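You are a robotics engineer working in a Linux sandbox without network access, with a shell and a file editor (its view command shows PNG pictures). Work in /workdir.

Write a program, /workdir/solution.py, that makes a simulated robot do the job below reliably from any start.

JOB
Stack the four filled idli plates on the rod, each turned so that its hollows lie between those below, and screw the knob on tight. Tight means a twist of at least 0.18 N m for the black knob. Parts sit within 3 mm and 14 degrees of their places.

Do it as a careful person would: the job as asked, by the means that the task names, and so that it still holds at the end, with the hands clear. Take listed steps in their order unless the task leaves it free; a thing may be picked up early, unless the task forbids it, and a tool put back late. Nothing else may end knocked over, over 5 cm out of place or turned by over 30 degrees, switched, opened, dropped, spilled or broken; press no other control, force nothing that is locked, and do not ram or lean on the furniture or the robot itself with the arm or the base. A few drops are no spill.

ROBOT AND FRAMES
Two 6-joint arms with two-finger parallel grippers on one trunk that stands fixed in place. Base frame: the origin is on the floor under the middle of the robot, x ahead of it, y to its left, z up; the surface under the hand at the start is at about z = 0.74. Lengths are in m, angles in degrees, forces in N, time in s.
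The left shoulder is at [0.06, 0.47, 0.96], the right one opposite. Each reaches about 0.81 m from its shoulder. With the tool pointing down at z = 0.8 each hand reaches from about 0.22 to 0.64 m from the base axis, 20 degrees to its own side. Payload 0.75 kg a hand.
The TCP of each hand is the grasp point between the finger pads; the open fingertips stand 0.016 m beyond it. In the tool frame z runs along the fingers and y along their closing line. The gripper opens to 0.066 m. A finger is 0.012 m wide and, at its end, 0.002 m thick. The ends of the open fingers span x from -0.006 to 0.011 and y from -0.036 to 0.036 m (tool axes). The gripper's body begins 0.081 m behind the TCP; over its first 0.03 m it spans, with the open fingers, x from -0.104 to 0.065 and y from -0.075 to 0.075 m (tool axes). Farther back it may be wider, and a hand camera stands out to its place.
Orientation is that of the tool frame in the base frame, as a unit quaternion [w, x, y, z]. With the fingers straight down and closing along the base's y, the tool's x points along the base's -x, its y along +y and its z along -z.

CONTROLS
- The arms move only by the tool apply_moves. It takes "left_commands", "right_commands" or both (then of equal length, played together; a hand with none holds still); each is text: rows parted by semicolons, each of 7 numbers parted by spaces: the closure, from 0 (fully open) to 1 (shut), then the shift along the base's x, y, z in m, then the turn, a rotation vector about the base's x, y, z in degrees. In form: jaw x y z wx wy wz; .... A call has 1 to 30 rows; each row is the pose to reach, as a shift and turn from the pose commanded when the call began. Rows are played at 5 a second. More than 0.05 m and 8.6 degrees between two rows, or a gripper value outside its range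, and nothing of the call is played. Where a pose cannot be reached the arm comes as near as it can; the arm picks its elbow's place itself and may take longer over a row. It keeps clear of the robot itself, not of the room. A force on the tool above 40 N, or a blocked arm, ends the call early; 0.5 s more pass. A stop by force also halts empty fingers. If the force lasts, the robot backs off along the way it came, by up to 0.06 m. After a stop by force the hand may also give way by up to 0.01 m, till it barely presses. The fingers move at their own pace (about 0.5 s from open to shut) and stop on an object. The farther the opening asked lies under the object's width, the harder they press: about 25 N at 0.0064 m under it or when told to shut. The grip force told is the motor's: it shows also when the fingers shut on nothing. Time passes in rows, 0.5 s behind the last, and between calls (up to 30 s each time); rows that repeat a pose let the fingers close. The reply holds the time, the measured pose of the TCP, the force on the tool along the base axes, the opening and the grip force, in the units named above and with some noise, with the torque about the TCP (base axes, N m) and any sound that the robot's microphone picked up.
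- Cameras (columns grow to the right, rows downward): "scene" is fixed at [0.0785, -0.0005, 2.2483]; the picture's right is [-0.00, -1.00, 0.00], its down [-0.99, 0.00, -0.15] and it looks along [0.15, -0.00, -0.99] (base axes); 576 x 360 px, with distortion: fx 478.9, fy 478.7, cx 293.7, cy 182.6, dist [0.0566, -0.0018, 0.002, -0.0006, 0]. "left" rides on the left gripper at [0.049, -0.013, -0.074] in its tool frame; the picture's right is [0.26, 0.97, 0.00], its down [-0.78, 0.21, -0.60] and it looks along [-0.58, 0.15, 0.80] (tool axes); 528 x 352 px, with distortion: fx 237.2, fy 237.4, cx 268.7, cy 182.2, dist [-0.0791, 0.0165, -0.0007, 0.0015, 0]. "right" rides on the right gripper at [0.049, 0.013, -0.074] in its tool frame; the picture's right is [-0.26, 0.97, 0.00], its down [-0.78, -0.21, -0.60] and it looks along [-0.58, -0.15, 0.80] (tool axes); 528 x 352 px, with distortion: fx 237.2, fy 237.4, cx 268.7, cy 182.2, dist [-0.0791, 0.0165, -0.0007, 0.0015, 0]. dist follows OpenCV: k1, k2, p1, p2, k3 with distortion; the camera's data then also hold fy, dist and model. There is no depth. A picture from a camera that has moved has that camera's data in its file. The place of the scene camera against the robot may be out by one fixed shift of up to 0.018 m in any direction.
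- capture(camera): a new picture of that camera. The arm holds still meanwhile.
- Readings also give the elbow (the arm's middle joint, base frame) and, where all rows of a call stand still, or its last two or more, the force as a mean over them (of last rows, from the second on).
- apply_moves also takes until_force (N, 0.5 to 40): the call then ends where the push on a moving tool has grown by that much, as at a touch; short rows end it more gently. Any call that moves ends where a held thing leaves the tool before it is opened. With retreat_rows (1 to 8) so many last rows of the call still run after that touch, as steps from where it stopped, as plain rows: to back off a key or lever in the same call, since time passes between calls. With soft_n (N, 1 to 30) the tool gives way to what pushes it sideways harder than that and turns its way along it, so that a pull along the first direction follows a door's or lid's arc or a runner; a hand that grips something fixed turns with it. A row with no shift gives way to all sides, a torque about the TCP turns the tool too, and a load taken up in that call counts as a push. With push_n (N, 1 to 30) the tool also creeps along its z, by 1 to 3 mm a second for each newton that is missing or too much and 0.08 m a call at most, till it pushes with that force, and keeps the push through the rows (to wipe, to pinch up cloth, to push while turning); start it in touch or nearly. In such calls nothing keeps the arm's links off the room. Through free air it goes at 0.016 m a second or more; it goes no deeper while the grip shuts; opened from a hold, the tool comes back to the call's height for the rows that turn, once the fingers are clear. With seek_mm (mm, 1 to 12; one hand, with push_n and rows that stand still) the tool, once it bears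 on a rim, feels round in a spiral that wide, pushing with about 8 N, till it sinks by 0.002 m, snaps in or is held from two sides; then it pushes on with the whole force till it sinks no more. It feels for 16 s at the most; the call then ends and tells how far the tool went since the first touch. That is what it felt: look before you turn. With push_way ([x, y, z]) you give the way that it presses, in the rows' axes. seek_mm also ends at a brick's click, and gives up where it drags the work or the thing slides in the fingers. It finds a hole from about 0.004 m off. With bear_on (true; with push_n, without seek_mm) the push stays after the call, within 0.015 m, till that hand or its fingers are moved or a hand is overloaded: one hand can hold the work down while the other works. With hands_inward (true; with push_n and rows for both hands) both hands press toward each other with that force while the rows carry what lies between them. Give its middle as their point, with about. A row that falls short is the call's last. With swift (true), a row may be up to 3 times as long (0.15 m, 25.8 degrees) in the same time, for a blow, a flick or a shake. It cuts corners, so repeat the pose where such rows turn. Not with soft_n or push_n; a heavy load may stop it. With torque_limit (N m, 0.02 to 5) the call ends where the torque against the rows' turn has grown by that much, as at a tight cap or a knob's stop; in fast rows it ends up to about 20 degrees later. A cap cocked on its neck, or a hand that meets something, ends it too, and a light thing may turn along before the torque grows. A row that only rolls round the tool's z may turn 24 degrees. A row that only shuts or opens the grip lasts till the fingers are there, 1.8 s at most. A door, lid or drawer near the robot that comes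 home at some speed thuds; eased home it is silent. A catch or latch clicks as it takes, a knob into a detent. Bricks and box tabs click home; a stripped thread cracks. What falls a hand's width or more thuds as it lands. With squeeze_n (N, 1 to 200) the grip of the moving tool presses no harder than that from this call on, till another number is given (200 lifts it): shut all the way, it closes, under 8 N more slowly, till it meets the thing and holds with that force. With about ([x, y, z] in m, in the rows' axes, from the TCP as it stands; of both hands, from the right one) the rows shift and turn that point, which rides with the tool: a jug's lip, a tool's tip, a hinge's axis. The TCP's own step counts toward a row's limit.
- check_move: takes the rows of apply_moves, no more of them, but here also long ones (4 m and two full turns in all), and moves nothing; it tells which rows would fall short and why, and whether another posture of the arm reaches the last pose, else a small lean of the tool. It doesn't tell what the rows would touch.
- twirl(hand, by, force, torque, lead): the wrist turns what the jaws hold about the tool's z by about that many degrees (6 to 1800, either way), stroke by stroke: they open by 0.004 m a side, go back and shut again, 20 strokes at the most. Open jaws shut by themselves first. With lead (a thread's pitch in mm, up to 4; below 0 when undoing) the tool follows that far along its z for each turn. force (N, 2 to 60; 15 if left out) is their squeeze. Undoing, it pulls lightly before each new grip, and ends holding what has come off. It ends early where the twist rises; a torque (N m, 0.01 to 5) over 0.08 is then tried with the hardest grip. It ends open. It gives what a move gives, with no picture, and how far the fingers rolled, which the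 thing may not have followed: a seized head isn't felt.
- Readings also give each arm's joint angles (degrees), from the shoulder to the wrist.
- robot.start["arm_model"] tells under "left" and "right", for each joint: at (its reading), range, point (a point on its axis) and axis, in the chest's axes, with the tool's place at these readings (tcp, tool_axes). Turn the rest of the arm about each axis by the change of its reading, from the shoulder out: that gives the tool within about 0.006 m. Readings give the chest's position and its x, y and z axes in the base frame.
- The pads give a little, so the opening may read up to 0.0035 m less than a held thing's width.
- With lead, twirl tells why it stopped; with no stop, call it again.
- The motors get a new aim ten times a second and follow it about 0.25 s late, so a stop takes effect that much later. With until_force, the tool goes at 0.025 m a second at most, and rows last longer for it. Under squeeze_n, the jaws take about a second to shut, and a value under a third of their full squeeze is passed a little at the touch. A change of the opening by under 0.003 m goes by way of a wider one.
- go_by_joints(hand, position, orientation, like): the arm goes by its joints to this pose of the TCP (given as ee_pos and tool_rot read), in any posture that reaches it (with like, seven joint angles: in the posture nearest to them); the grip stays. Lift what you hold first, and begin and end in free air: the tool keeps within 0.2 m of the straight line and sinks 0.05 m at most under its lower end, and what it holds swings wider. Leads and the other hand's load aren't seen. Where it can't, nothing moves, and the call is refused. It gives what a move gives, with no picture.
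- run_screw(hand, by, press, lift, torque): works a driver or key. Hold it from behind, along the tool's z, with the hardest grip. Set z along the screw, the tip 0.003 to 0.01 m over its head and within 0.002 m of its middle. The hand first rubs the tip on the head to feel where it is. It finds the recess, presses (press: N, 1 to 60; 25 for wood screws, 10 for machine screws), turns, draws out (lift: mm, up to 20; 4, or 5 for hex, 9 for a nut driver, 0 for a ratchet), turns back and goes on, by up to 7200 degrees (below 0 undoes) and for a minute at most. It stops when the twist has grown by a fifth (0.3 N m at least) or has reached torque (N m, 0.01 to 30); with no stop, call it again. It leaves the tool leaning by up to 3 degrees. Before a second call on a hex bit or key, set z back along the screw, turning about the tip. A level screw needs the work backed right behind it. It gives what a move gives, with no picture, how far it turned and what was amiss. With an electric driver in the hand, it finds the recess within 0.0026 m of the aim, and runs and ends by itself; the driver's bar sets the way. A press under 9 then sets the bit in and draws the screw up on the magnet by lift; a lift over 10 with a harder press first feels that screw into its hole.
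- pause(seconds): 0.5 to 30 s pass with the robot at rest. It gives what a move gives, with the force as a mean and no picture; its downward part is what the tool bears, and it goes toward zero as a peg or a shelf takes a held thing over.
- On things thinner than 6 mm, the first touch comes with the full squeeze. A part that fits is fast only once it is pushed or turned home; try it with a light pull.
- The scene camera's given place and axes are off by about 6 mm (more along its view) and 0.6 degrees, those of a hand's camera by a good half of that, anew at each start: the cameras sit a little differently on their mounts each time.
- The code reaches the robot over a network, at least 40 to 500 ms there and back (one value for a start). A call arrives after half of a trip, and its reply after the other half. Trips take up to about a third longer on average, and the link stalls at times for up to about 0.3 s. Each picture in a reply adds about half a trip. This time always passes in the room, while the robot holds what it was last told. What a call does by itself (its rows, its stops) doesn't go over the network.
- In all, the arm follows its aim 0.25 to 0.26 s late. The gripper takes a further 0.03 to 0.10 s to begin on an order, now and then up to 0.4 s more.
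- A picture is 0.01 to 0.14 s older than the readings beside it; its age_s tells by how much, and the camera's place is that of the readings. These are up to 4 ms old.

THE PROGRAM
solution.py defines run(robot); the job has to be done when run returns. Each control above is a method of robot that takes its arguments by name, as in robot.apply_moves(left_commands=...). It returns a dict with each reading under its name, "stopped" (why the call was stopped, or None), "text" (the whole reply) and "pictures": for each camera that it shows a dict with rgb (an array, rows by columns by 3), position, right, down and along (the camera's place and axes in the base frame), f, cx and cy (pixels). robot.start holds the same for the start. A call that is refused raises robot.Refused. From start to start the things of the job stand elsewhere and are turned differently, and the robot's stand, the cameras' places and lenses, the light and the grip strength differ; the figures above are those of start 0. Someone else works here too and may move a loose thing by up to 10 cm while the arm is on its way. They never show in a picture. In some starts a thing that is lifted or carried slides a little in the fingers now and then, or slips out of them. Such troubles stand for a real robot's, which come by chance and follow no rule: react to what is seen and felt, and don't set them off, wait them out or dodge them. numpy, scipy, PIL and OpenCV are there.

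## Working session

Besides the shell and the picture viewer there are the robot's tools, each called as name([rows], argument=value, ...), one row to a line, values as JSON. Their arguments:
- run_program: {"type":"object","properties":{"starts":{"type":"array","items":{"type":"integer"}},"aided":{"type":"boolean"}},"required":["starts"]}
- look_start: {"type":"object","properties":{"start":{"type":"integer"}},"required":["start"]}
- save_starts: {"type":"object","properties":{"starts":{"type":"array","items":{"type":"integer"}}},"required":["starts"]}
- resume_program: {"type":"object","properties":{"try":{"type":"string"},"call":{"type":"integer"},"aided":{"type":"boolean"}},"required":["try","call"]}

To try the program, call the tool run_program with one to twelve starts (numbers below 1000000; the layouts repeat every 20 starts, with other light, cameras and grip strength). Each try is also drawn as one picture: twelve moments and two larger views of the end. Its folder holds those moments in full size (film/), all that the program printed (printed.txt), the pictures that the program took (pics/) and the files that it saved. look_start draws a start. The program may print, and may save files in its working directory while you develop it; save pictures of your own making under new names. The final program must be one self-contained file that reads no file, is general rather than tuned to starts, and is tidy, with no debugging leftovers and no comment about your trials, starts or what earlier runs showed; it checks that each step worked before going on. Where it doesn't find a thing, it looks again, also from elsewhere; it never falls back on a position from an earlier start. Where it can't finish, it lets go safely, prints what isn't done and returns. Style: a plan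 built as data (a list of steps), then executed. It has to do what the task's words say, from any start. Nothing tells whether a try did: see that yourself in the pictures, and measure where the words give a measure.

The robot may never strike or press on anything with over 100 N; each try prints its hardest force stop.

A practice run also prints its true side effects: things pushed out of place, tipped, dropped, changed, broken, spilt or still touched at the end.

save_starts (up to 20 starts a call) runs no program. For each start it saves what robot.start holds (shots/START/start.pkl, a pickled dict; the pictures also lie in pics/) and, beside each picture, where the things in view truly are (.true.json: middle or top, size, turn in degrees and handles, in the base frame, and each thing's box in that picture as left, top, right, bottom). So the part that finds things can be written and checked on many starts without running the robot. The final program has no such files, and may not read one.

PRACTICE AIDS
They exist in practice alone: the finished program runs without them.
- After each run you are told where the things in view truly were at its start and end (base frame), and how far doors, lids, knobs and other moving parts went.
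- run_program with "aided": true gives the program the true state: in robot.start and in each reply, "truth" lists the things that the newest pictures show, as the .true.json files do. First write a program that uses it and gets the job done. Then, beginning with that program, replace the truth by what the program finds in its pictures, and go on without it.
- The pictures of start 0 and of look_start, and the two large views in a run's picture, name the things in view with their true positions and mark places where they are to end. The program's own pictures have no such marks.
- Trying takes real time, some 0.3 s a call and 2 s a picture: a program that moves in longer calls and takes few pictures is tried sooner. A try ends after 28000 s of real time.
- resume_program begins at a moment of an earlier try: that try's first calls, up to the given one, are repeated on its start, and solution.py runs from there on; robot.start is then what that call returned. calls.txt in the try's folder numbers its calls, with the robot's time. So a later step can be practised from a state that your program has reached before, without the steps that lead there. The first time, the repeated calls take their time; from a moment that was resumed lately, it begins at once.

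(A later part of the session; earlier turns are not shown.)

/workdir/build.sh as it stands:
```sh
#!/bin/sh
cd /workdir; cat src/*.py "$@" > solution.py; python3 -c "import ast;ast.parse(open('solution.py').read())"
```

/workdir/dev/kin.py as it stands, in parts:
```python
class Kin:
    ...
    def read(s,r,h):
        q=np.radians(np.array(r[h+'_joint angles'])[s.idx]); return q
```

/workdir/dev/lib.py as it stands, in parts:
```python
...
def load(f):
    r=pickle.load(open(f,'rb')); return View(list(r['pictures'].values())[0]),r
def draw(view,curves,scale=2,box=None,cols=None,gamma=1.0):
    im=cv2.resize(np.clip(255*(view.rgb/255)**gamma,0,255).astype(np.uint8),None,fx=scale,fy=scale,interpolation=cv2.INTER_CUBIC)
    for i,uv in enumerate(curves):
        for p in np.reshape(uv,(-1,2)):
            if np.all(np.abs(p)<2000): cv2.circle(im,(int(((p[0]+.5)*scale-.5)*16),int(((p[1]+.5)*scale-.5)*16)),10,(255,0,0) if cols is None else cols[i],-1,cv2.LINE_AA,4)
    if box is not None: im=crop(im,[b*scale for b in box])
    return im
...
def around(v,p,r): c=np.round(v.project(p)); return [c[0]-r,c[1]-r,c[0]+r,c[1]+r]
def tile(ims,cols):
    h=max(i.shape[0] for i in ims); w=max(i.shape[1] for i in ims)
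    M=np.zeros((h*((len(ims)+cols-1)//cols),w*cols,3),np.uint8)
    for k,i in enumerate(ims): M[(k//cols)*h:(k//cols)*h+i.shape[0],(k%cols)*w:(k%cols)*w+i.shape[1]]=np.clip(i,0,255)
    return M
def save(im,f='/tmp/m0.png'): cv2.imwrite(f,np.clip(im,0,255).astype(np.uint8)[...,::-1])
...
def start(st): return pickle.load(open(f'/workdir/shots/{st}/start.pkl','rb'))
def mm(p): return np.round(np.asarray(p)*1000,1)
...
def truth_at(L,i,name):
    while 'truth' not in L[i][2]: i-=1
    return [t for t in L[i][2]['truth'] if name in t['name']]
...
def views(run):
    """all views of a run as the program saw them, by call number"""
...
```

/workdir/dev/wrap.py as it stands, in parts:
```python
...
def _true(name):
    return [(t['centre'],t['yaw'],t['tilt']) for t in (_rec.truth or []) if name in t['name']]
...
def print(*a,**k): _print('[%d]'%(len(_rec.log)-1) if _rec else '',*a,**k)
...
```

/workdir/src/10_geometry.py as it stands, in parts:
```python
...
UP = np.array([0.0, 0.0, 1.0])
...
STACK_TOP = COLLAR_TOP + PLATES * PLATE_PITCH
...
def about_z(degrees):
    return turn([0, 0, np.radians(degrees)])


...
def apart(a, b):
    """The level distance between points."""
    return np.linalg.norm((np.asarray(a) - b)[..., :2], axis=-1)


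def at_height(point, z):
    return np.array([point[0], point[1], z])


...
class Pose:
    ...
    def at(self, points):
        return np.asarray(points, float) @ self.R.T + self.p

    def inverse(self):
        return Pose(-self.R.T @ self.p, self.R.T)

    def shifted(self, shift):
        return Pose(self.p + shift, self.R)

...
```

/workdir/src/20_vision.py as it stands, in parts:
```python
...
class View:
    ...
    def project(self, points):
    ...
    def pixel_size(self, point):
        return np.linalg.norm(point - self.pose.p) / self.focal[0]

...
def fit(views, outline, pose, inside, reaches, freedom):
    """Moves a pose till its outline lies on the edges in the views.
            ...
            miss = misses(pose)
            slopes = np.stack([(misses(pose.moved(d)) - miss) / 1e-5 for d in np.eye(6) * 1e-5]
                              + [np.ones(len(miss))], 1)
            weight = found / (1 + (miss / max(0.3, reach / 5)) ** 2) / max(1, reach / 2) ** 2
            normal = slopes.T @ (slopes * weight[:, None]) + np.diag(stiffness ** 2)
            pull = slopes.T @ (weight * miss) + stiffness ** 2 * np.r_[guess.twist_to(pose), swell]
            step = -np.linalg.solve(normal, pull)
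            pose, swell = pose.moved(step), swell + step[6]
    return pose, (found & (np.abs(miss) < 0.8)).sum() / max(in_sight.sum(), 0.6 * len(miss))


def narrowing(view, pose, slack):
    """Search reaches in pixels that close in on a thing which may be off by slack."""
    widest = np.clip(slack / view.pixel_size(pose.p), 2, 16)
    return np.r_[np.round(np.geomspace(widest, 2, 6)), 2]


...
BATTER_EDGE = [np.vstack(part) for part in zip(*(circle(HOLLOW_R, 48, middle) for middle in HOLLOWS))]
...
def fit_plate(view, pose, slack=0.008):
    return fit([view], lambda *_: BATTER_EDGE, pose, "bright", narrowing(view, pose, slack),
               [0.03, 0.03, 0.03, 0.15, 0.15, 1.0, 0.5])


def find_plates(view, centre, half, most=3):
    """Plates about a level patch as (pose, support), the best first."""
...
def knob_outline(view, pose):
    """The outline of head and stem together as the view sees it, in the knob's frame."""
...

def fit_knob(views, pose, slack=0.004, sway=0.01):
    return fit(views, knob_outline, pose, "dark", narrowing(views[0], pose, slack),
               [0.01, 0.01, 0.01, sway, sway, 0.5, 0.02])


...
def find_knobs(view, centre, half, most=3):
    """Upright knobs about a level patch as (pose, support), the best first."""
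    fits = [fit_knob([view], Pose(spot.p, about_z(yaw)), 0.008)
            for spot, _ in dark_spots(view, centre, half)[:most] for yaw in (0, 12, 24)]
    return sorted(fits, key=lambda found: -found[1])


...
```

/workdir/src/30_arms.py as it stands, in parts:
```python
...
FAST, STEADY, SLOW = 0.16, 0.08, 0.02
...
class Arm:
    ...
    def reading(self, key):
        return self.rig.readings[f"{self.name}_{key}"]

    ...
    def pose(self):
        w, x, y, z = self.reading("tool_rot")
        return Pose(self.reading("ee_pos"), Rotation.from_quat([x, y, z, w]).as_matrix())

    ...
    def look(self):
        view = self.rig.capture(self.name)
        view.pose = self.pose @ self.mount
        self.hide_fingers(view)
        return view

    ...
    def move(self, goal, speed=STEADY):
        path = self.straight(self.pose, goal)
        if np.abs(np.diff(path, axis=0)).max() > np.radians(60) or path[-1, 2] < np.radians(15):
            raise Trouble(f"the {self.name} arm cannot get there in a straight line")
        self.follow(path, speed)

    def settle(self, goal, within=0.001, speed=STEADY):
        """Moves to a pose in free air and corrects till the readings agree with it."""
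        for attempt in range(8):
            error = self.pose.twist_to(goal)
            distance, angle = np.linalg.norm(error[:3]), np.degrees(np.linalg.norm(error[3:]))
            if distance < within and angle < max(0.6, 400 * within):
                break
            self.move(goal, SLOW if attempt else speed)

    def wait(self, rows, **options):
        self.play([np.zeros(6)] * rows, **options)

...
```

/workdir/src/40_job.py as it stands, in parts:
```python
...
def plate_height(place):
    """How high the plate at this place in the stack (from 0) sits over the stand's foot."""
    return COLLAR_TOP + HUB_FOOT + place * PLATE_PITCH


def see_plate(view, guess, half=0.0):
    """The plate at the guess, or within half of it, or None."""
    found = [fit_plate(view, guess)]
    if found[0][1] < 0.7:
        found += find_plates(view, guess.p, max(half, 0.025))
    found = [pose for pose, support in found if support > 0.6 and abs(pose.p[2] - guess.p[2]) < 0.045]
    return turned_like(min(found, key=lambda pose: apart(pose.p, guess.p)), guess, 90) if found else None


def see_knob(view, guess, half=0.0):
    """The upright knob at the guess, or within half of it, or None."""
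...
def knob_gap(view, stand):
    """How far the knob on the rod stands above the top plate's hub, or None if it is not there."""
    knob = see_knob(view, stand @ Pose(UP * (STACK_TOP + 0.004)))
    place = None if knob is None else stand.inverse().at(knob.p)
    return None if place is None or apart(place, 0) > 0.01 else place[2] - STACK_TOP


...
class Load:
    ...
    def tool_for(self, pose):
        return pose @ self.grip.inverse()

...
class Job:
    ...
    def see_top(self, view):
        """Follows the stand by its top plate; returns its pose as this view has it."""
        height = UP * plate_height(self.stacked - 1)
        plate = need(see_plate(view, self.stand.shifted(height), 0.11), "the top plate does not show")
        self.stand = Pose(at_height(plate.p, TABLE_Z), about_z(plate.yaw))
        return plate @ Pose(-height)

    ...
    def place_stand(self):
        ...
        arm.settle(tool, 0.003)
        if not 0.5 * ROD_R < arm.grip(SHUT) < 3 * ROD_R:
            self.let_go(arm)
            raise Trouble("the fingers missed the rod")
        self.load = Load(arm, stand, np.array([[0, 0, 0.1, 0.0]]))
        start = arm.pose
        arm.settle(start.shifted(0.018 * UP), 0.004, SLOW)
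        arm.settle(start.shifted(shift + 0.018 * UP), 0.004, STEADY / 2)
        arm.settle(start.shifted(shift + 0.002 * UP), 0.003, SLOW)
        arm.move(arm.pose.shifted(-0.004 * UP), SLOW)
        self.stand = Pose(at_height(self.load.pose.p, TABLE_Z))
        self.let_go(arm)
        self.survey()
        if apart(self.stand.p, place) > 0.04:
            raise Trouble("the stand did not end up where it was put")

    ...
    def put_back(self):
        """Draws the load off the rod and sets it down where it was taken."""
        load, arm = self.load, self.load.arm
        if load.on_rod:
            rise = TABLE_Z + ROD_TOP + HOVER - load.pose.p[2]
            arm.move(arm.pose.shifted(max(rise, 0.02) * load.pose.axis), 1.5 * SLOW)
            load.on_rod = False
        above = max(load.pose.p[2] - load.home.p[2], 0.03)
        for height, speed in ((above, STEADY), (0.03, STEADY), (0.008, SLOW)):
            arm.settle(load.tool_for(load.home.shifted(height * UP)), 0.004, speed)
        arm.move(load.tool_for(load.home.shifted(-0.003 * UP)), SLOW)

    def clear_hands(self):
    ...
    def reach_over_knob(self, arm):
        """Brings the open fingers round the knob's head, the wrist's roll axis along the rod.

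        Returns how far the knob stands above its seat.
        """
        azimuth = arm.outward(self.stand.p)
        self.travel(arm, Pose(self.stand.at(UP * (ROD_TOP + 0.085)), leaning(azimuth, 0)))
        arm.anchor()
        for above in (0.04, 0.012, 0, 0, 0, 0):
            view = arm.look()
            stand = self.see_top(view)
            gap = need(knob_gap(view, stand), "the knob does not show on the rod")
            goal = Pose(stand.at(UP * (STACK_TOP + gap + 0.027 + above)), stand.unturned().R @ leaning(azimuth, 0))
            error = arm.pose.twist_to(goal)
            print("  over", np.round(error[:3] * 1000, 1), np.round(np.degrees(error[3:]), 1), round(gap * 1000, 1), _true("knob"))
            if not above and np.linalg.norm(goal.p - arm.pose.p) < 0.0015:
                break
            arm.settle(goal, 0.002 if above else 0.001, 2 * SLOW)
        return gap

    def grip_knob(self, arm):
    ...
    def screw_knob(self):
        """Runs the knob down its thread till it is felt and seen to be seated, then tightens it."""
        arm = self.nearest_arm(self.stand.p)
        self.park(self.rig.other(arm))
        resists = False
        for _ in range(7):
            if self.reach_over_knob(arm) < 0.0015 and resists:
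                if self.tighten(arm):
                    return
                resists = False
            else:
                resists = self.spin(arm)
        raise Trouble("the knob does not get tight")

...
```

```bash
cd /workdir; for s in 0 1 2; do echo START $s; grep -v "steer\|local\|over\|tighten\|stroke\|fused" runs/018_start$s/printed.txt | cut -c1-150 | sed 's/\[(\[0.*//' ; done
```

```text
START 0
[0] == check the hand cameras 0.0
[8] == find the stand and the plates 16.6
[9] == find the knob 16.6
[13] == bring the stand within reach 27.8
[34]   stopped: stopped in row 5 (left hand): the force on the tool passed its limit at 40 N (the readings are from after the stop); the commanded pos
[34] Could not bring the stand within reach: the left arm was stopped: stopped in row 5 (left hand): the force on the tool passed its limit at 40 N (t
[39] == bring the stand within reach 72.5
[39] == stack plate 1 72.5
[55]   hold True [-0. -0. -0.] [0. 0. 0.] 0.0214
[57]   hold True [-0.1 -0.  -0. ] [-0.  0.  0.] 0.0214
[59]   hold True [-0.   0.1  0. ] [0.1 0.  0. ] 0.0214
[61] ROD [0.1 3. ] 0.59
[63] ROD [0.3 0.6] 0.48
[102] SEAT [0.3511 0.0235 0.7648] 0 
[102] == stack plate 2 154.0
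[118]   hold True [-0.  -0.  -0.1] [ 0.  -0.1  0. ] 0.0218
[120]   hold True [-0.   0.  -0.1] [ 0.  -0.1  0. ] 0.0218
[125]   hold True [-0. -0.  0.] [ 0. -0.  0.] 0.0218
[127] ROD [0.3 0.6] 0.5
[129] ROD [0.3 0.6] 0.43
[175] SEAT [0.3496 0.0216 0.8002] -4.5 
[175] == stack plate 3 252.7
[190]   stopped: stopped in row 7 (right hand): the held thing left the tool; the commanded pose is now the measured one
[190] Could not stack plate 3: the right arm was stopped: stopped in row 7 (right hand): the held thing left the tool; the commanded pose is now the m
[195] == stack plate 3 284.8
[209]   hold True [0.  0.  4.9] [ 0.6 -0.   0.6] 0.0201
[213]   hold True [ 0.  -0.   4.9] [0.6 0.  0.6] 0.02
[215]   hold True [0.  0.  4.9] [0.7 0.1 0.6] 0.02
[217] ROD [ 0.5 -0. ] 0.56
[219] ROD [0.1 0.1] 0.49
[252] SEAT [0.3505 0.0297 0.8593] 0.0 
[252] == stack plate 4 358.3
[267]   hold True [ 0.   0.  -0.1] [ 0.  -0.1  0. ] 0.0211
[268]   stopped: stopped in row 12 (right hand): the held thing left the tool; the commanded pose is now the measured one
[268] Could not stack plate 4: the right arm was stopped: stopped in row 12 (right hand): the held thing left the tool; the commanded pose is now the 
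[273] == stack plate 4 393.2
[291]   hold True [ 0.  0. -0.] [ 0. -0.  0.] 0.0201
[293]   hold True [ 0. -0. -0.] [-0. -0.  0.] 0.0201
[298]   hold True [0.  0.1 0. ] [0.  0.1 0.1] 0.0201
[300] ROD [ 0.  -0.7] 0.35
[302] ROD [-1. -0.] 0.44
[335] SEAT [0.3492 0.0294 0.8955] 0.0 
[335] == set the knob on the rod 475.9
[353]   hold True [ 0.   0.  -0.1] [1.3 0.2 2.6] 0.0301
[355]   hold True [-0.4 -0.8  0.8] [-1.   0.2 -1.1] 0.0301
[359]   hold True [-0.2 -0.3  0.4] [0.2 0.3 1.6] 0.0301
[362]   tip [  0.    1.2 190. ] [np.float32(0.41), np.float32(0.58)]
[372]   knob 12.0 [ 1.2 -1.3 10.3] 0.8 [4.7, 7.7, -1.2]
[382]   knob 3.0 [-0.1  0.   3.2] 0.7 [-3.9, -6.9, 0.8]
[385]   knob -2.8 [ 0.8 -0.3 -5.4] 0.8 [4.4, 8.4, 2.8]
[388]   knob -11.4 [ 0.5  0.2 -9.3] 0.2 [3.5, 11.3, 4.1]
[392] Could not set the knob on the rod: the knob does not show on the rod.
[395] == set the knob on the rod 554.1
[397] == screw the knob tight 557.7
[479]   stopped: stopped in row 13 (left hand): the torque grew by the amount asked; the commanded pose is now the measured one
[532]   eased [1.5, -0.2, 5.8] [0.3448 0.0281 0.9381]
[537] FINAL -5.4 0.0
[538] Done: the plates are stacked and the knob is tight.
START 1
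[0] == check the hand cameras 0.0
[8] == find the stand and the plates 20.2
[9] == find the knob 20.2
[13] == bring the stand within reach 33.7
[18] Could not bring the stand within reach: the rod is not in front of the fingers.
[20] == bring the stand within reach 50.2
[42] == stack plate 1 95.3
[59]   hold True [-0.  0. -0.] [0. 0. 0.] 0.0215
[61]   hold True [-0.1 -0.1 -0.1] [-0.1  0.   0. ] 0.0215
[64]   hold False [-0.1 -0.1 -0.1] [-0.1  0.   0. ] 0.0215
[66] ROD [-0.7  1.2] 0.61
[68] ROD [ 0.3 -0.6] 0.41
[110] SEAT [0.3662 0.0762 0.7943] 0 
[110] == stack plate 2 212.3
[127]   hold True [ 0.  0. -0.] [0. 0. 0.] 0.0203
[129]   hold True [-0. -0. -0.] [ 0. -0.  0.] 0.0203
[133]   hold True [ 0.   0.  -0.1] [0.  0.  0.1] 0.0203
[135] ROD [0.6 0.3] 0.5
[137] ROD [-0.5 -0.2] 0.39
[176] SEAT [0.3661 0.0791 0.8313] -1.5 
[176] == stack plate 3 330.7
[197]   hold True [-0.  0. -0.] [ 0. -0.  0.] 0.02
[200]   hold True [-0.1 -0.   0. ] [0. 0. 0.] 0.02
[202]   hold True [0.  0.1 0. ] [0.1 0.  0. ] 0.02
[204] ROD [0.8 0.3] 0.49
[206] ROD [-0.1  0.5] 0.5
[235] SEAT [0.3748 0.0776 0.8567] -1.5 
[235] == stack plate 4 438.8
[258]   hold True [-0.  0. -0.] [-0. -0. -0.] 0.0217
[260]   hold False [-0.  0. -0.] [-0. -0. -0.] 0.0217
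[264]   hold True [-0.1  0.   0.1] [-0.1  0.1 -0.1] 0.0217
[266] ROD [-0.6 -1.6] 0.47
[268] ROD [0.3 0. ] 0.52
[308] SEAT [0.3728 0.0746 0.8926] -1.5 
[308] == set the knob on the rod 564.9
[328]   hold True [ 0.1 -0.1  0.1] [-0.3 -0.3 -0.4] 0.0301
[330]   hold True [ 0.3 -1.   1. ] [ 1.3 -0.2  1.9] 0.0301
[332]   hold True [-0.   0.   0.1] [ 0.5 -0.6  0.9] 0.0301
[335]   tip [  0.8  -0.  190. ] [np.float32(0.35), np.float32(0.53)]
[345]   knob 12.0 [-0.3 -1.5 11.7] 0.3 [-3.1, -3.5, -1.2]
[349]   knob 3.0 [-0.1  0.5  2.7] 3.2 [-5.4, -8.5, -1.1]
[353]   knob 3.0 [1.  0.1 1.9] 3.1 [-10.8, -16.1, -4.1]
[357]   knob 3.0 [-0.5  0.8  3.8] 2.8 [11.9, 18.1, 0.9]
[366]   knob 3.0 [0.6 0.6 2.4] 1.0 [11.9, 19.5, 2.3]
[369]   knob -3.6 [-0.6 -2.  -0. ] 1.7 [11.8, 17.7, 2.5]
[372]   knob -6.0 [-0.4 -0.2 -2.4] 0.6 [11.4, 16.7, 1.6]
[375]   knob -8.4 [-0.6 -0.  -3.7] 0.7 [-7.7, -12.5, -4.1]
[378]   knob -9.7 [ 0.5  1.1 -9.2] 0.2 [-8.2, -12.6, -1.4]
[382] Could not set the knob on the rod: the knob does not show on the rod.
[385] == set the knob on the rod 691.8
[387] == screw the knob tight 696.3
[463]   stopped: stopped in row 13 (left hand): the torque grew by the amount asked; the commanded pose is now the measured one
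[505]   eased [-2.0, 3.8, 4.6] [0.3707 0.0706 0.9391]
[510] FINAL -3.5 -1.5
[511] Done: the plates are stacked and the knob is tight.
START 2
[0] == check the hand cameras 0.0
[8] == find the stand and the plates 16.4
[9] == find the knob 16.4
[13] == bring the stand within reach 27.7
[34] == stack plate 1 64.1
[51]   hold True [-0. -0. -0.] [0. 0. 0.] 0.0212
[53]   hold True [-0.1 -0.1  0. ] [ 0. -0. -0.] 0.0212
[57]   hold True [0.2 0.1 0.3] [0.  0.1 0. ] 0.0212
[59] ROD [0.2 2.9] 0.59
[61] ROD [0.6 2.1] 0.48
[124] SEAT [0.3851 0.0668 0.7724] 0 
[124] == stack plate 2 169.1
[140]   hold True [-0.  0.  0.] [ 0.  0. -0.] 0.0212
[142]   hold True [-0.  0. -0.] [ 0.  -0.1  0. ] 0.0212
[147]   hold True [ 0.1 -0.1  0.1] [ 0.  0. -0.] 0.0212
[149] ROD [1.  0.7] 0.43
[151] ROD [ 1.3 -0.6] 0.47
[196] SEAT [0.3816 0.0708 0.8067] 0.0 
[196] == stack plate 3 260.1
[215]   hold True [ 0. -0. -0.] [-0. -0.  0.] 0.021
[218]   hold True [ 0.  -0.  -0.1] [-0.  -0.1  0. ] 0.021
[221]   hold True [ 0.  -0.1 -0. ] [-0.1  0.  -0. ] 0.021
[223] ROD [0.1 0.1] 0.58
[225] ROD [ 1.2 -0.4] 0.45
[251] SEAT [0.385  0.0686 0.8647] 3.0 
[251] == stack plate 4 330.5
[270]   hold True [-0.  0. -0.] [-0. -0. -0.] 0.0203
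[272]   hold True [-0. -0. -0.] [-0. -0. -0.] 0.0203
[278]   hold True [ 0.  -0.1  0.1] [-0.1  0.1 -0. ] 0.0203
[280] ROD [-0.3 -0.3] 0.64
[282] ROD [-0.5 -0.5] 0.61
[309] SEAT [0.3841 0.0704 0.9014] -1.5 
[309] == set the knob on the rod 411.6
[326]   hold True [ 0.  0. -0.] [ 1.3 -0.   1.9] 0.0303
[328]   hold True [ 0.2 -0.2  0.2] [1.5 0.1 2. ] 0.0303
[332]   hold True [ 0.  -0.3  0.3] [-0.6  0.2 -0.8] 0.0303
[335]   tip [  0.3   0.1 190. ] [np.float32(0.46), np.float32(0.47)]
[345]   knob 12.0 [-1.4 -0.3 11.3] 0.5 [0.5, -0.2, -6.4]
[352]   knob 3.0 [-1.1 -0.4  2. ] 0.4 [-7.5, -15.1, -3.2]
[362]   knob 3.0 [-0.3  0.3  4.8] 0.7 [-2.0, -4.4, -2.7]
[365]   knob -1.2 [-0.1  0.6  4.7] 0.2 [-5.4, -10.1, -2.3]
[368]   knob 2.7 [ 1.1  0.  -0.5] 0.5 [-9.0, -13.5, -2.4]
[371]   knob -2.5 [ 0.2 -0.7 -4.3] 0.6 [-4.3, -7.2, -0.7]
[374]   knob -6.3 [ 0.  -0.8 -8.2] 0.7 [8.7, 15.3, 3.9]
[378] KNOB 4.9 
[378] == screw the knob tight 489.4
[456]   stopped: stopped in row 11 (left hand): the torque grew by the amount asked; the commanded pose is now the measured one
[489]   eased [-2.1, 5.0, 5.0] [0.3776 0.0747 0.9422]
[494] FINAL -3.0 -3.0
[495] Done: the plates are stacked and the knob is tight.
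```

View /workdir/runs/018_start0/film.png

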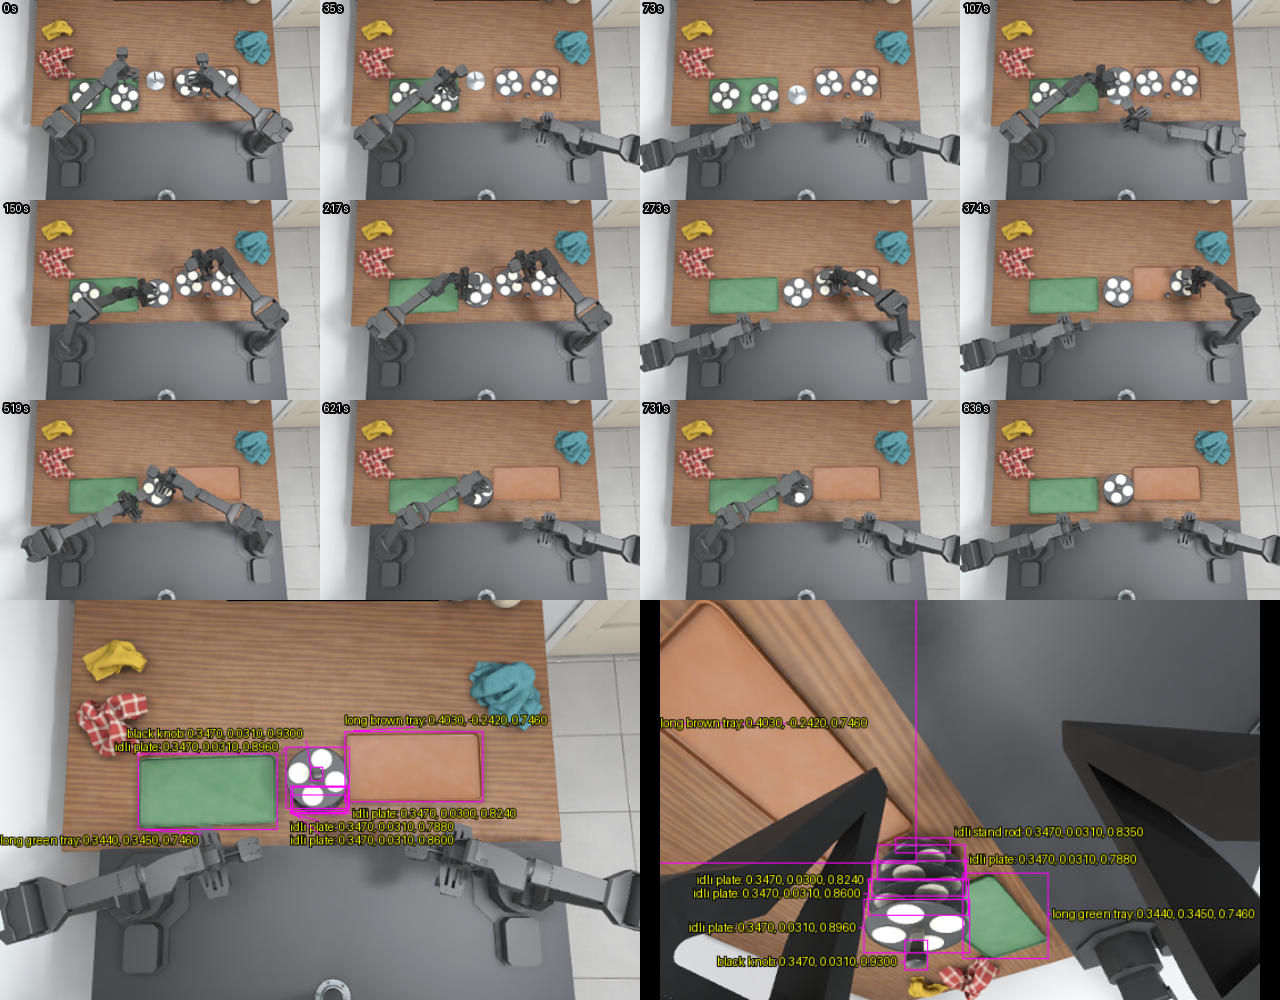

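```bash
cd /workdir; cat > /tmp/t2.py <<'E'
exec(open('/workdir/dev/lib.py').read())
L,V,job=views('018_start0')
for i in list(range(24,39))+[186,187,188,189,190,191,264,265,266,267,268,269]:
    n,kw,r=L[i]; side='left' if i<100 else 'right'
    if 'left_ee_pos' in r:
        rows=kw.get(side+'_commands','').split(';')
        print(i,n,len(rows),rows[-1],'|',r[side+'_ee_pos'],r[side+'_wrist_force'],r[side+'_opening'],[l for l in r['text'].split('\n') if 'heard' in l or 'sound' in l],[(t['centre'],t['tilt']) for t in r.get('truth',[]) if 'rod' in t['name']])
    else: print(i,n,kw)
L1,V1,job1=views('018_start1')
for i in range(13,24): print(i,L1[i][0],[(t['centre'],t['tilt']) for t in L1[i][2].get('truth',[]) if 'rod' in t['name']])
save(tile([V[392].rgb,V1[382].rgb,V1[64].rgb,V1[260].rgb,V1[18].rgb,V[max(k for k in V if k<34)].rgb],3))
E
python3 /tmp/t2.py | cut -c1-250
```

```text
24 apply_moves 4  1.00000 0.00000 0.00000 0.00000 0.00000 0.00000 0.00000 | [0.4319, 0.0396, 0.9088] [-4.3, 4.3, 2.0] 0.0041 [] [([0.426, 0.051, 0.835], 0)]
25 apply_moves 6  1.00000 0.00118 -0.00121 0.03638 -1.31070 -1.22199 -0.02992 | [0.4313, 0.0406, 0.9129] [0.8, -0.4, -10.6] 0.0041 [] [([0.425, 0.053, 0.84], 1)]
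26 apply_moves 5  1.00000 -0.00033 -0.00160 0.01584 -1.23486 -0.93651 0.04664 | [0.4332, 0.0387, 0.9302] [4.2, -4.4, -8.0] 0.0041 [] [([0.428, 0.049, 0.857], 1)]
27 apply_moves 16  1.00000 -0.09927 -0.00533 -0.00414 0.09550 0.21973 -0.40696 | [0.3384, 0.0315, 0.9413] [8.4, -10.5, -1.1] 0.0046 [] [([0.341, 0.042, 0.837], 2)]
28 apply_moves 5  1.00000 -0.00404 0.00246 -0.02211 1.49175 1.79471 0.02556 | [0.3377, 0.0313, 0.9412] [6.9, -9.2, 8.9] 0.0046 [] [([0.34, 0.041, 0.837], 2)]
29 apply_moves 5  1.00000 -0.00322 0.00241 -0.01600 1.48143 1.80075 0.43107 | [0.3386, 0.0327, 0.9407] [6.9, -4.9, 16.8] 0.0046 [] [([0.341, 0.042, 0.837], 2)]
30 apply_moves 5  1.00000 -0.00409 0.00102 -0.01551 1.98367 1.08623 -0.11698 | [0.3382, 0.0334, 0.94] [4.6, 3.0, 21.4] 0.0046 [] [([0.34, 0.043, 0.837], 2)]
31 apply_moves 5  1.00000 -0.00383 0.00021 -0.01482 1.76340 0.79011 -0.27009 | [0.3361, 0.0325, 0.9305] [2.8, 7.7, 22.1] 0.0037 [] [([0.338, 0.043, 0.837], 3)]
32 apply_moves 2  1.00000 -0.00145 0.00094 -0.00366 0.42750 0.32125 -0.05118 | [0.3333, 0.0316, 0.9245] [5.2, 2.8, 23.4] 0.0035 [] [([0.335, 0.044, 0.839], 4)]
33 apply_moves 5  1.00000 0.00130 0.00184 -0.01672 0.11927 0.08932 -0.23696 | [0.3385, 0.029, 0.9229] [8.4, -1.3, 34.4] 0.0037 [] [([0.338, 0.042, 0.837], 2)]
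34 apply_moves 5  1.00000 -0.00481 0.00443 -0.01235 0.89187 0.87611 0.18055 | [0.341, 0.0301, 0.9226] [-0.6, 3.0, -1.3] 0.0037 [] [([0.339, 0.042, 0.836], 1)]
35 apply_moves 4  0.30000 0.00000 0.00000 0.00000 0.00000 0.00000 0.00000 | [0.3407, 0.0306, 0.9224] [-1.1, 2.8, -1.3] 0.0457 [] [([0.341, 0.042, 0.835], 0)]
36 apply_moves 9  0.30000 -0.00730 0.00790 0.03022 -0.50352 -0.27156 -0.07184 | [0.3351, 0.0353, 0.942] [5.9, -9.5, -3.5] 0.0457 [] [([0.341, 0.042, 0.835], 0)]
37 apply_moves 5  0.00000 -0.02160 0.02859 0.04746 -0.12131 -0.21693 0.34944 | [0.314, 0.0631, 0.9941] [6.3, -10.0, 0.0] 0.0656 [] [([0.341, 0.042, 0.835], 0)]
38 apply_moves 11  0.00000 -0.19451 0.18773 0.02413 33.56106 16.94778 -24.80036 | [0.1194, 0.248, 1.0314] [4.2, -8.8, 2.9] 0.0656 [] [([0.341, 0.042, 0.835], 0)]
186 apply_moves 3  0.00000 0.00354 0.00883 -0.00860 0.08437 -0.34038 -0.04434 | [0.4005, -0.1395, 0.7759] [-6.4, -5.5, 3.5] 0.0659 [] [([0.343, 0.036, 0.835], 0)]
187 capture {'camera': 'right'}
188 apply_moves 4  1.00000 0.00000 0.00000 0.00000 0.00000 0.00000 0.00000 | [0.4007, -0.1377, 0.7755] [-9.0, -7.2, 2.5] 0.0197 [] [([0.343, 0.036, 0.835], 0)]
189 capture {'camera': 'right'}
190 apply_moves 7  1.00000 0.00412 0.00332 0.05586 1.19175 -1.47732 -0.00326 | [0.4015, -0.1364, 0.8147] [2.8, 2.0, 0.9] 0.0 [] [([0.343, 0.036, 0.835], 0)]
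191 apply_moves 4  0.30000 0.00000 0.00000 0.00000 0.00000 0.00000 0.00000 | [0.4017, -0.1373, 0.8141] [0.1, -1.8, -0.5] 0.0463 [] [([0.343, 0.036, 0.835], 0)]
264 apply_moves 4  1.00000 0.00000 0.00000 0.00000 0.00000 0.00000 0.00000 | [0.3977, -0.3391, 0.777] [-7.9, -3.5, 3.9] 0.0211 [] [([0.343, 0.035, 0.835], 0)]
265 capture {'camera': 'right'}
266 apply_moves 7  1.00000 0.00514 0.00101 0.05204 0.36761 -1.85911 -0.00207 | [0.3988, -0.3377, 0.8158] [0.1, 1.5, -9.7] 0.0211 [] [([0.343, 0.035, 0.835], 0)]
267 capture {'camera': 'right'}
268 apply_moves 16  1.00000 -0.00508 -0.00230 0.19488 -0.22566 0.57382 -0.25281 | [0.4013, -0.338, 0.9443] [1.4, 0.5, 5.6] 0.0 [] [([0.343, 0.035, 0.835], 0)]
269 apply_moves 4  0.30000 0.00000 0.00000 0.00000 0.00000 0.00000 0.00000 | [0.4012, -0.3383, 0.9423] [-4.1, -0.4, -0.2] 0.046 [] [([0.343, 0.035, 0.835], 0)]
13 capture [([0.456, 0.093, 0.835], 0)]
14 apply_moves [([0.456, 0.093, 0.835], 0)]
15 apply_moves [([0.456, 0.093, 0.835], 0)]
16 capture [([0.456, 0.093, 0.835], 0)]
17 apply_moves [([0.411, 0.053, 0.835], 0)]
18 capture [([0.411, 0.053, 0.835], 0)]
19 apply_moves [([0.411, 0.053, 0.835], 0)]
20 capture [([0.411, 0.053, 0.835], 0)]
21 apply_moves [([0.411, 0.053, 0.835], 0)]
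22 capture [([0.411, 0.053, 0.835], 0)]
23 apply_moves [([0.411, 0.053, 0.835], 0)]
```

View /tmp/m0.png

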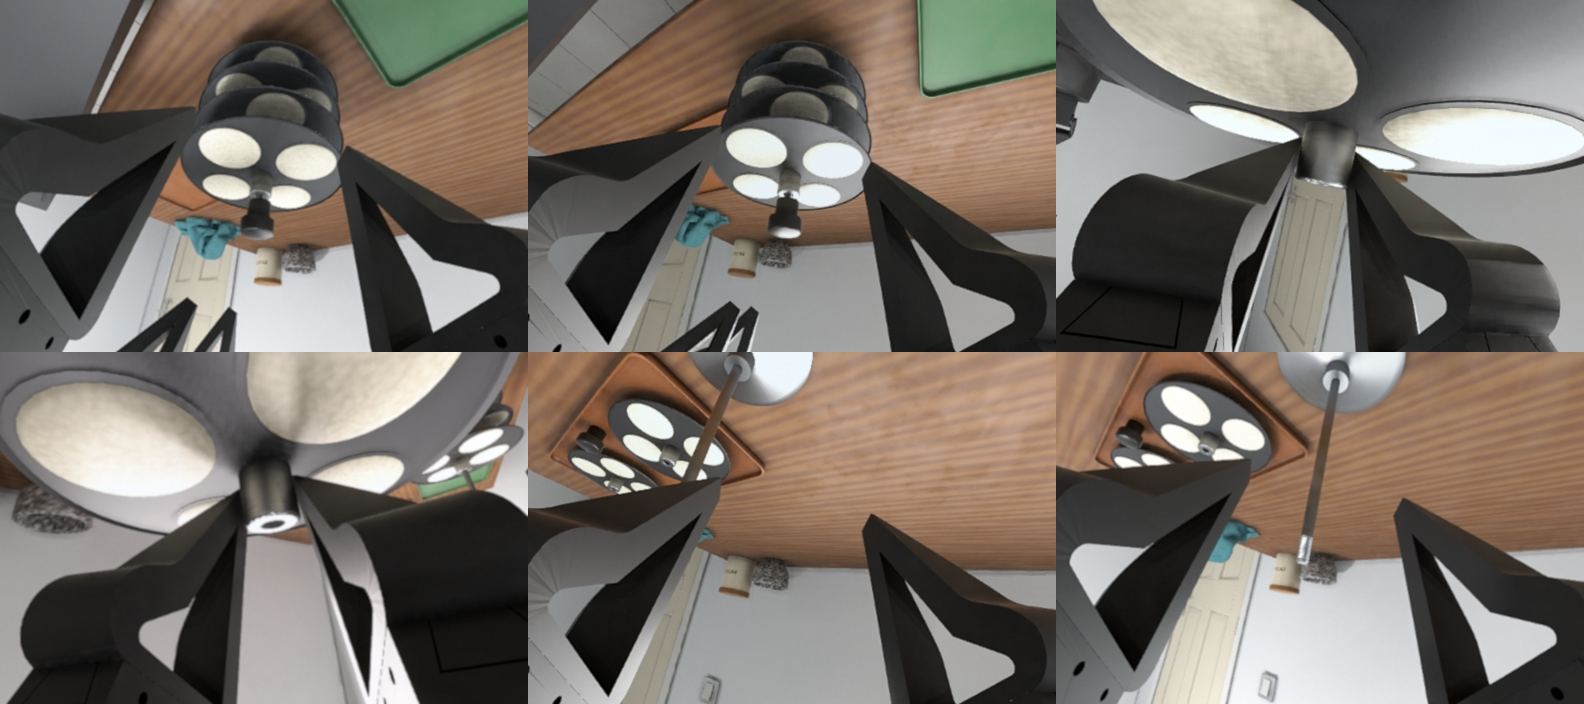

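```bash
cd /workdir; cat > /tmp/t3.py <<'E'
exec(open('/workdir/dev/lib.py').read())
L,V,job=views('018_start0'); L1,V1,job1=views('018_start1')
print(L[268][2]['text'][-400:]); print(L[190][2]['text'][-200:])
ims=[]
for v,j in ((V[392],job),(V1[382],job1)):
    top=see_plate(v,Pose(at_height(j.stand.p,0.892)),0.05); stand=top@Pose(-UP*plate_height(3))
    g=stand@Pose(UP*(STACK_TOP+0.004))
    for yaw in (0,12,-12):
        k,s=fit_knob([v],Pose(g.p,g.R@about_z(yaw))); print(mm(stand.inverse().at(k.p)),round(s,2))
    print([(mm(stand.inverse().at(k.p)),round(s,2)) for k,s in find_knobs(v,g.p,0.025)])
    ims.append(draw(v,[v.project(k.at(knob_outline(v,k)[0])),v.project(top.at(BATTER_EDGE[0]))],5,around(v,g.p,50),gamma=0.6))
for a,b in ((61,64),(258,260)):
    c=max(k for k in V1 if k<a-3)
    while c>a-20:
        f=find_plates(V1[c],at_height(V1[c].tool.p,0.758),0.04)
        if f and f[0][1]>0.6: break
        c=max(k for k in V1 if k<c)
    grip=V1[c].tool.inverse()@f[0][0]
    for i in sorted(k for k in V1 if c<=k<=b+4):
        v=V1[i]; p,s=fit_plate(v,v.tool@grip); print(i,v.camera,round(s,2),mm((v.tool@grip).inverse().at(p.p)))
        if i==b: ims.append(draw(v,[v.project(p.at(BATTER_EDGE[0]))],1))
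save(tile(ims,2))
E
python3 /tmp/t3.py | cut -c1-250
```

```text
gles: [11.6, -0.2, 0.0, 115.5, 21.3, 57.2, -78.2]
right_elbow: [0.1189, -0.4588, 1.2592]
right joints allow a turn about the tool's z of: [250.0, -90.0]
chest position: [-0.0001, 0.0001, 0.9599]
chest axes: [[1.0, 0.0, 0.0], [0.0, 1.0, 0.0], [0.0, 0.0, 1.0]]
stops so far: 1, the hardest at 40 N
stopped in row 12 (right hand): the held thing left the tool; the commanded pose is now the measured one
t axes: [[1.0, 0.0, 0.0], [0.0, 1.0, 0.0], [0.0, 0.0, 1.0]]
stops so far: 1, the hardest at 40 N
stopped in row 7 (right hand): the held thing left the tool; the commanded pose is now the measured one
[  8.9  -6.5 176.6] 0.83
[  8.5  -6.2 176.8] 0.82
[  9.3  -6.7 176.5] 0.82
[(array([  7.3,  -4.8, 177.5]), np.float64(0.77)), (array([  7.1,  -4.4, 177.6]), np.float64(0.75)), (array([  6.9,  -4.2, 177.8]), np.float64(0.71)), (array([ 16.7, -26.3, 184.8]), np.float64(0.28)), (array([ 10.3, -24. , 185.6]), np.float64(0.28)),
[  7.8  -6.8 176.8] 0.63
[  6.9  -6.  177.4] 0.65
[  8.   -6.8 176.8] 0.64
[(array([ -5.1,   5.5, 175. ]), np.float64(0.49)), (array([ -5.9,   5.9, 175.2]), np.float64(0.36)), (array([ -5.4,   5.3, 175. ]), np.float64(0.32)), (array([-28.9,  22.9, 173.6]), np.float64(0.27)), (array([-29.9,  23.8, 174.4]), np.float64(0.25)),
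57 left 0.78 [0. 0. 0.]
59 left 0.78 [-0. -0.  0.]
61 left 0.71 [0.1 0.1 0.1]
64 left 0.58 [1.4 1.6 0.5]
66 right 0.17 [ 4.  -3.1  1.9]
68 right 0.13 [ 6.  -3.6  2.7]
254 right 0.77 [-0.  0.  0.]
256 right 0.79 [-0.2  0.9  0.2]
258 right 0.78 [-0.2  0.9  0.2]
260 right 0.5 [-1.1  0.3  0.8]
264 right 0.78 [-0.2  0.9  0.1]
```

```bash
cd /workdir; cat > dev/ed.py <<'E'
def sub(f,a,b):
    f={'G':'10_geometry','V':'20_vision','A':'30_arms','J':'40_job','P':'50_plan'}.get(f,f)
    f=f if '/' in f else f'/workdir/src/{f}.py'
    s=open(f).read(); assert s.count(a)==1,(s.count(a),a); open(f,'w').write(s.replace(a,b))
E
python3 - <<'E'
exec(open('/workdir/dev/ed.py').read())
sub('V','''        return np.linalg.norm(point - self.pose.p) / self.focal[0]''','''        return np.linalg.norm(point - self.pose.p, axis=-1) / self.focal[0]''')
sub('V','''    return pose, (found & (np.abs(miss) < 0.8)).sum()''','''    near = np.concatenate([np.maximum(0.8, 0.0004 / view.pixel_size(pose.at(points))) for view, points, *_ in marks])
    return pose, (found & (np.abs(miss) < near)).sum()''')
sub('V','''def fit_knob(views, pose, slack=0.004, sway=0.01):
    return fit(views, knob_outline, pose, "dark", narrowing(views[0], pose, slack),
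               [0.01, 0.01, 0.01, sway, sway, 0.5, 0.02])
''','''def fit_knob(views, pose, slack=0.004, sway=0.01, aside=0.01, swell=0.02):
    return fit(views, knob_outline, pose, "dark", narrowing(views[0], pose, slack),
               [aside, aside, 0.01, sway, sway, 0.5, swell])
''')
sub('J','''    knob = see_knob(view, stand @ Pose(UP * (STACK_TOP + 0.004)))
    place = None if knob is None else stand.inverse().at(knob.p)
    return None if place is None or apart(place, 0) > 0.01 else place[2] - STACK_TOP
''','''    guesses = [stand @ Pose(UP * (STACK_TOP + gap), about_z(yaw)) for gap in (0, 0.007, 0.014) for yaw in (0, 18)]
    knob, support = max((fit_knob([view], guess, aside=0.0004, swell=0.5) for guess in guesses), key=lambda one: one[1])
    place = stand.inverse().at(knob.p)
    print("    gap", np.round((place - UP * STACK_TOP) * 1000, 1), round(support, 2))
    return place[2] - STACK_TOP if support > 0.45 and apart(place, 0) < 0.004 else None
''')
E
cat > /tmp/t4.py <<'E'
exec(open('/workdir/dev/lib.py').read())
for run,a in (('018_start0',392),('018_start1',382),('018_start2',378)):
    L,V,job=views(run)
    for i in V:
        if i>=a and V[i].camera!='scene':
            v=V[i]; job.stacked=4
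            try: stand=job.see_top(v)
            except Trouble: continue
            print(i,round(truth_at(L,i,'knob')[0]['centre'][2]*1000-930),'dist',round(np.linalg.norm(v.pose.p-stand.at(UP*0.19)),2),end='')
            knob_gap(v,stand)
    for i in [k for k in V if k<a-40 and V[k].camera!='scene'][-30:]:
        v=V[i]; job.stacked=4
        try: stand=job.see_top(v)
        except Trouble: continue
        if abs(stand.p[2]-0.74)<0.015: print(i,'none',end=''); knob_gap(v,stand)
E
time python3 /tmp/t4.py | cut -c1-250
```

```text
392 8 dist 0.22    gap [ 0.1 -0.1  7. ] 0.81
397 8 dist 0.23    gap [ 0.1 -0.2  7.3] 0.82
400 8 dist 0.16    gap [ 0.  -0.4  4.7] 0.7
405 8 dist 0.14    gap [ 0.1 -0.5  5.8] 0.8
408 8 dist 0.12    gap [ 0.3 -0.2  6. ] 0.84
417 8 dist 0.11    gap [ 0.1 -0.5  6. ] 0.85
419 8 dist 0.11    gap [ 0.1 -0.5  6. ] 0.82
446 4 dist 0.17    gap [-0.1 -0.2  1.8] 0.62
449 4 dist 0.13    gap [-0.2 -0.1  2.4] 0.73
452 4 dist 0.11    gap [-0.3 -0.2  2.4] 0.79
461 4 dist 0.1    gap [-0.3 -0.3  2.4] 0.86
463 4 dist 0.1    gap [-0.3 -0.3  2.2] 0.8
485 0 dist 0.17    gap [-0.1  0.  -1.9] 0.66
489 0 dist 0.13    gap [-0.1 -0.2 -1.1] 0.74
494 0 dist 0.11    gap [-0.2 -0.2 -1.1] 0.8
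499 0 dist 0.1    gap [-0.2 -0.2 -1. ] 0.88
502 0 dist 0.1    gap [-0.2 -0.2 -1. ] 0.87
537 0 dist 0.25    gap [-0.   0.  -0.1] 0.94
329 none    gap [-0.  -0.   1.6] 0.23
331 none    gap [-0. -0.  2.] 0.22
335 none    gap [-0.  -0.1  1.4] 0.29
382 8 dist 0.23    gap [0.2 0.1 7.1] 0.58
387 8 dist 0.23    gap [0.1 0.2 7.6] 0.83
390 8 dist 0.15    gap [ 0.5 -0.   6.8] 0.7
394 8 dist 0.14    gap [0.3 0.  7.2] 0.69
398 8 dist 0.12    gap [ 0.6 -0.   6.9] 0.84
401 8 dist 0.11    gap [ 0.6 -0.   7.1] 0.79
428 3 dist 0.17    gap [0.3 0.  2.3] 0.74
431 3 dist 0.13    gap [0.3 0.2 2. ] 0.8
435 3 dist 0.11    gap [0.4 0.1 1.9] 0.89
444 3 dist 0.1    gap [0.4 0.  1.9] 0.88
451 3 dist 0.1    gap [0.4 0.  2. ] 0.89
469 0 dist 0.17    gap [ 0.2  0.1 -0.5] 0.69
473 0 dist 0.13    gap [ 0.4  0.2 -0.3] 0.83
476 0 dist 0.11    gap [ 0.4  0.1 -0.4] 0.86
481 0 dist 0.1    gap [ 0.4  0.1 -0.4] 0.83
510 0 dist 0.25    gap [-0.   0.2  0.2] 0.75
260 none    gap [ 0.2 -0.2  2.9] 0.31
300 none    gap [0.  0.2 2.2] 0.36
302 none    gap [0.  0.1 1.9] 0.36
304 none    gap [-0.   0.1  2.1] 0.34
308 none    gap [ 0.  -0.   1.5] 0.19
332 none    gap [-0.1 -0.3 12.3] 0.11
334 none    gap [-0.1 -0.1 13.2] 0.08
335 none    gap [ 0.  -0.1 -2.7] 0.14
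378 8 dist 0.22    gap [0.3 0.  7. ] 0.83
382 8 dist 0.15    gap [ 0.4 -0.   5.4] 0.7
385 8 dist 0.13    gap [ 0.5 -0.2  6.2] 0.81
388 8 dist 0.11    gap [ 0.6 -0.2  6.6] 0.77
393 8 dist 0.1    gap [ 0.7 -0.2  6.8] 0.77
398 8 dist 0.1    gap [ 0.6 -0.2  6.7] 0.77
425 3 dist 0.16    gap [ 0.2 -0.1  2.6] 0.59
428 3 dist 0.12    gap [0.3 0.  3.1] 0.8
432 3 dist 0.1    gap [ 0.3 -0.   2.7] 0.87
436 3 dist 0.09    gap [ 0.4 -0.1  2.4] 0.9
440 3 dist 0.09    gap [ 0.5 -0.1  2.4] 0.83
462 0 dist 0.16    gap [ 0.2  0.1 -0.8] 0.63
465 0 dist 0.12    gap [ 0.3  0.1 -0.7] 0.77
467 0 dist 0.1    gap [ 0.3  0.1 -0.4] 0.85
471 0 dist 0.09    gap [ 0.3  0.  -0.4] 0.88
494 0 dist 0.25    gap [0.2 0.3 0. ] 0.84
303 none    gap [0.2 0.1 1.7] 0.38
305 none    gap [-0.1  0.2  1.3] 0.34
309 none    gap [-0.2  0.1  1.6] 0.37
332 none    gap [-0.   0.  14.3] 0.12
334 none    gap [ 0.2  0.1 16.2] 0.12
335 none    gap [ 0.1 -0.1 17.5] 0.19
real	1m35.980s
user	1m24.389s
sys	0m3.444s
```

```bash
cd /workdir; python3 - <<'E'
exec(open('/workdir/dev/ed.py').read())
sub('J','support > 0.45 and apart(place, 0)','support > 0.48 and apart(place, 0)')
sub('A','''        """Moves to a pose in free air and corrects till the readings agree with it."""
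        for attempt in range(8):
''','''        """Moves to a pose and corrects till the readings agree with it, or something is in the way."""
        distances = [np.inf, np.inf]
        for attempt in range(8):
''')
sub('A','''                break
            self.move(goal, SLOW if attempt else speed)
''','''                break
            if distance > max(0.008, 0.7 * distances[-2]):
                break
            distances.append(distance)
            self.move(goal, SLOW if attempt else speed)

    def set_down(self):
        """Lowers the tool the last bit, till what it holds is borne."""
        self.move(self.pose.shifted(-0.003 * UP), SLOW)
        self.wait(14, push_n=2, push_way=[0, 0, -1])
        print("  set down", self.pose.p, self.reading("wrist_force"))
''')
sub('J','''        arm.settle(start.shifted(shift + 0.002 * UP), 0.003, SLOW)
        arm.move(arm.pose.shifted(-0.004 * UP), SLOW)
''','''        print("  stand", start.p, arm.pose.p, arm.reading("wrist_force"), _true("rod"))
        arm.set_down()
        print("  stand", _true("rod"))
''')
sub('J','''        for height, speed in ((above, STEADY), (0.03, STEADY), (0.008, SLOW)):
            arm.settle(load.tool_for(load.home.shifted(height * UP)), 0.004, speed)
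        arm.move(load.tool_for(load.home.shifted(-0.003 * UP)), SLOW)
''','''        for height in (above, 0.015):
            arm.settle(load.tool_for(load.home.shifted(height * UP)), 0.004)
        arm.set_down()
''')
sub('J','''    found = [fit_plate(view, guess)]
    if found[0][1] < 0.7:
        found += find_plates(view, guess.p, max(half, 0.025))
    found = [pose for pose, support in found if support > 0.6 and abs(pose.p[2] - guess.p[2]) < 0.045]
''','''    found = [fit_plate(view, guess)]
    if found[0][1] < 0.7:
        found += find_plates(view, guess.p, max(half, 0.025))
    found = [(pose, support) for pose, support in found if abs(pose.p[2] - guess.p[2]) < 0.045]
    least = 0.6 if any(support > 0.6 for _, support in found) else 0.48
    found = [pose for pose, support in found if support > least]
''')
sub('J','''        for above in (0.04, 0.012, 0, 0, 0, 0):
            view = arm.look()''','''        for above in (0.04, 0.014, 0.004, 0.004, 0.004, 0.004):
            view = arm.look()''')
sub('J','''STACK_TOP + gap + 0.027 + above''','''STACK_TOP + gap + 0.026 + above''')
sub('J','''            if not above and np.linalg.norm(goal.p - arm.pose.p) < 0.0015:
                break
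            arm.settle(goal, 0.002 if above else 0.001, 2 * SLOW)
        return gap
''','''            if apart(goal.p, arm.pose.p) < 0.0013 and abs(goal.p[2] - arm.pose.p[2]) < 0.003:
                break
            arm.settle(goal, 0.002 if above > 0.01 else 0.001, 2 * SLOW)
        # Coming from above, the arm follows the knob down without pulling at it.
        arm.move(goal.shifted(-0.004 * stand.axis), SLOW)
        return gap
''')
sub('J','''if self.reach_over_knob(arm) < 0.0015 and resists:''','''if self.reach_over_knob(arm) < 0.002 and resists:''')
E
./build.sh dev/wrap.py; cat > dev/sum.sh <<'E'
#!/bin/sh
# short account of a batch
for d in /workdir/runs/$1_start*; do echo "#### $d"; grep "Could\|stopped\|Done\|Not done\|Trace\|Error\|FINAL\|stand \[\|set down\|hold False\|KNOB" $d/printed.txt | grep -v "torque grew" | cut -c1-170;  grep SEAT $d/printed.txt | awk -F']' '{printf "%s", $3}' | sed 's/ \[([^ ]*, [^ ]*, [0-9.]*//g'; echo; done
E
chmod +x dev/sum.sh
```

```text
(no output)
```

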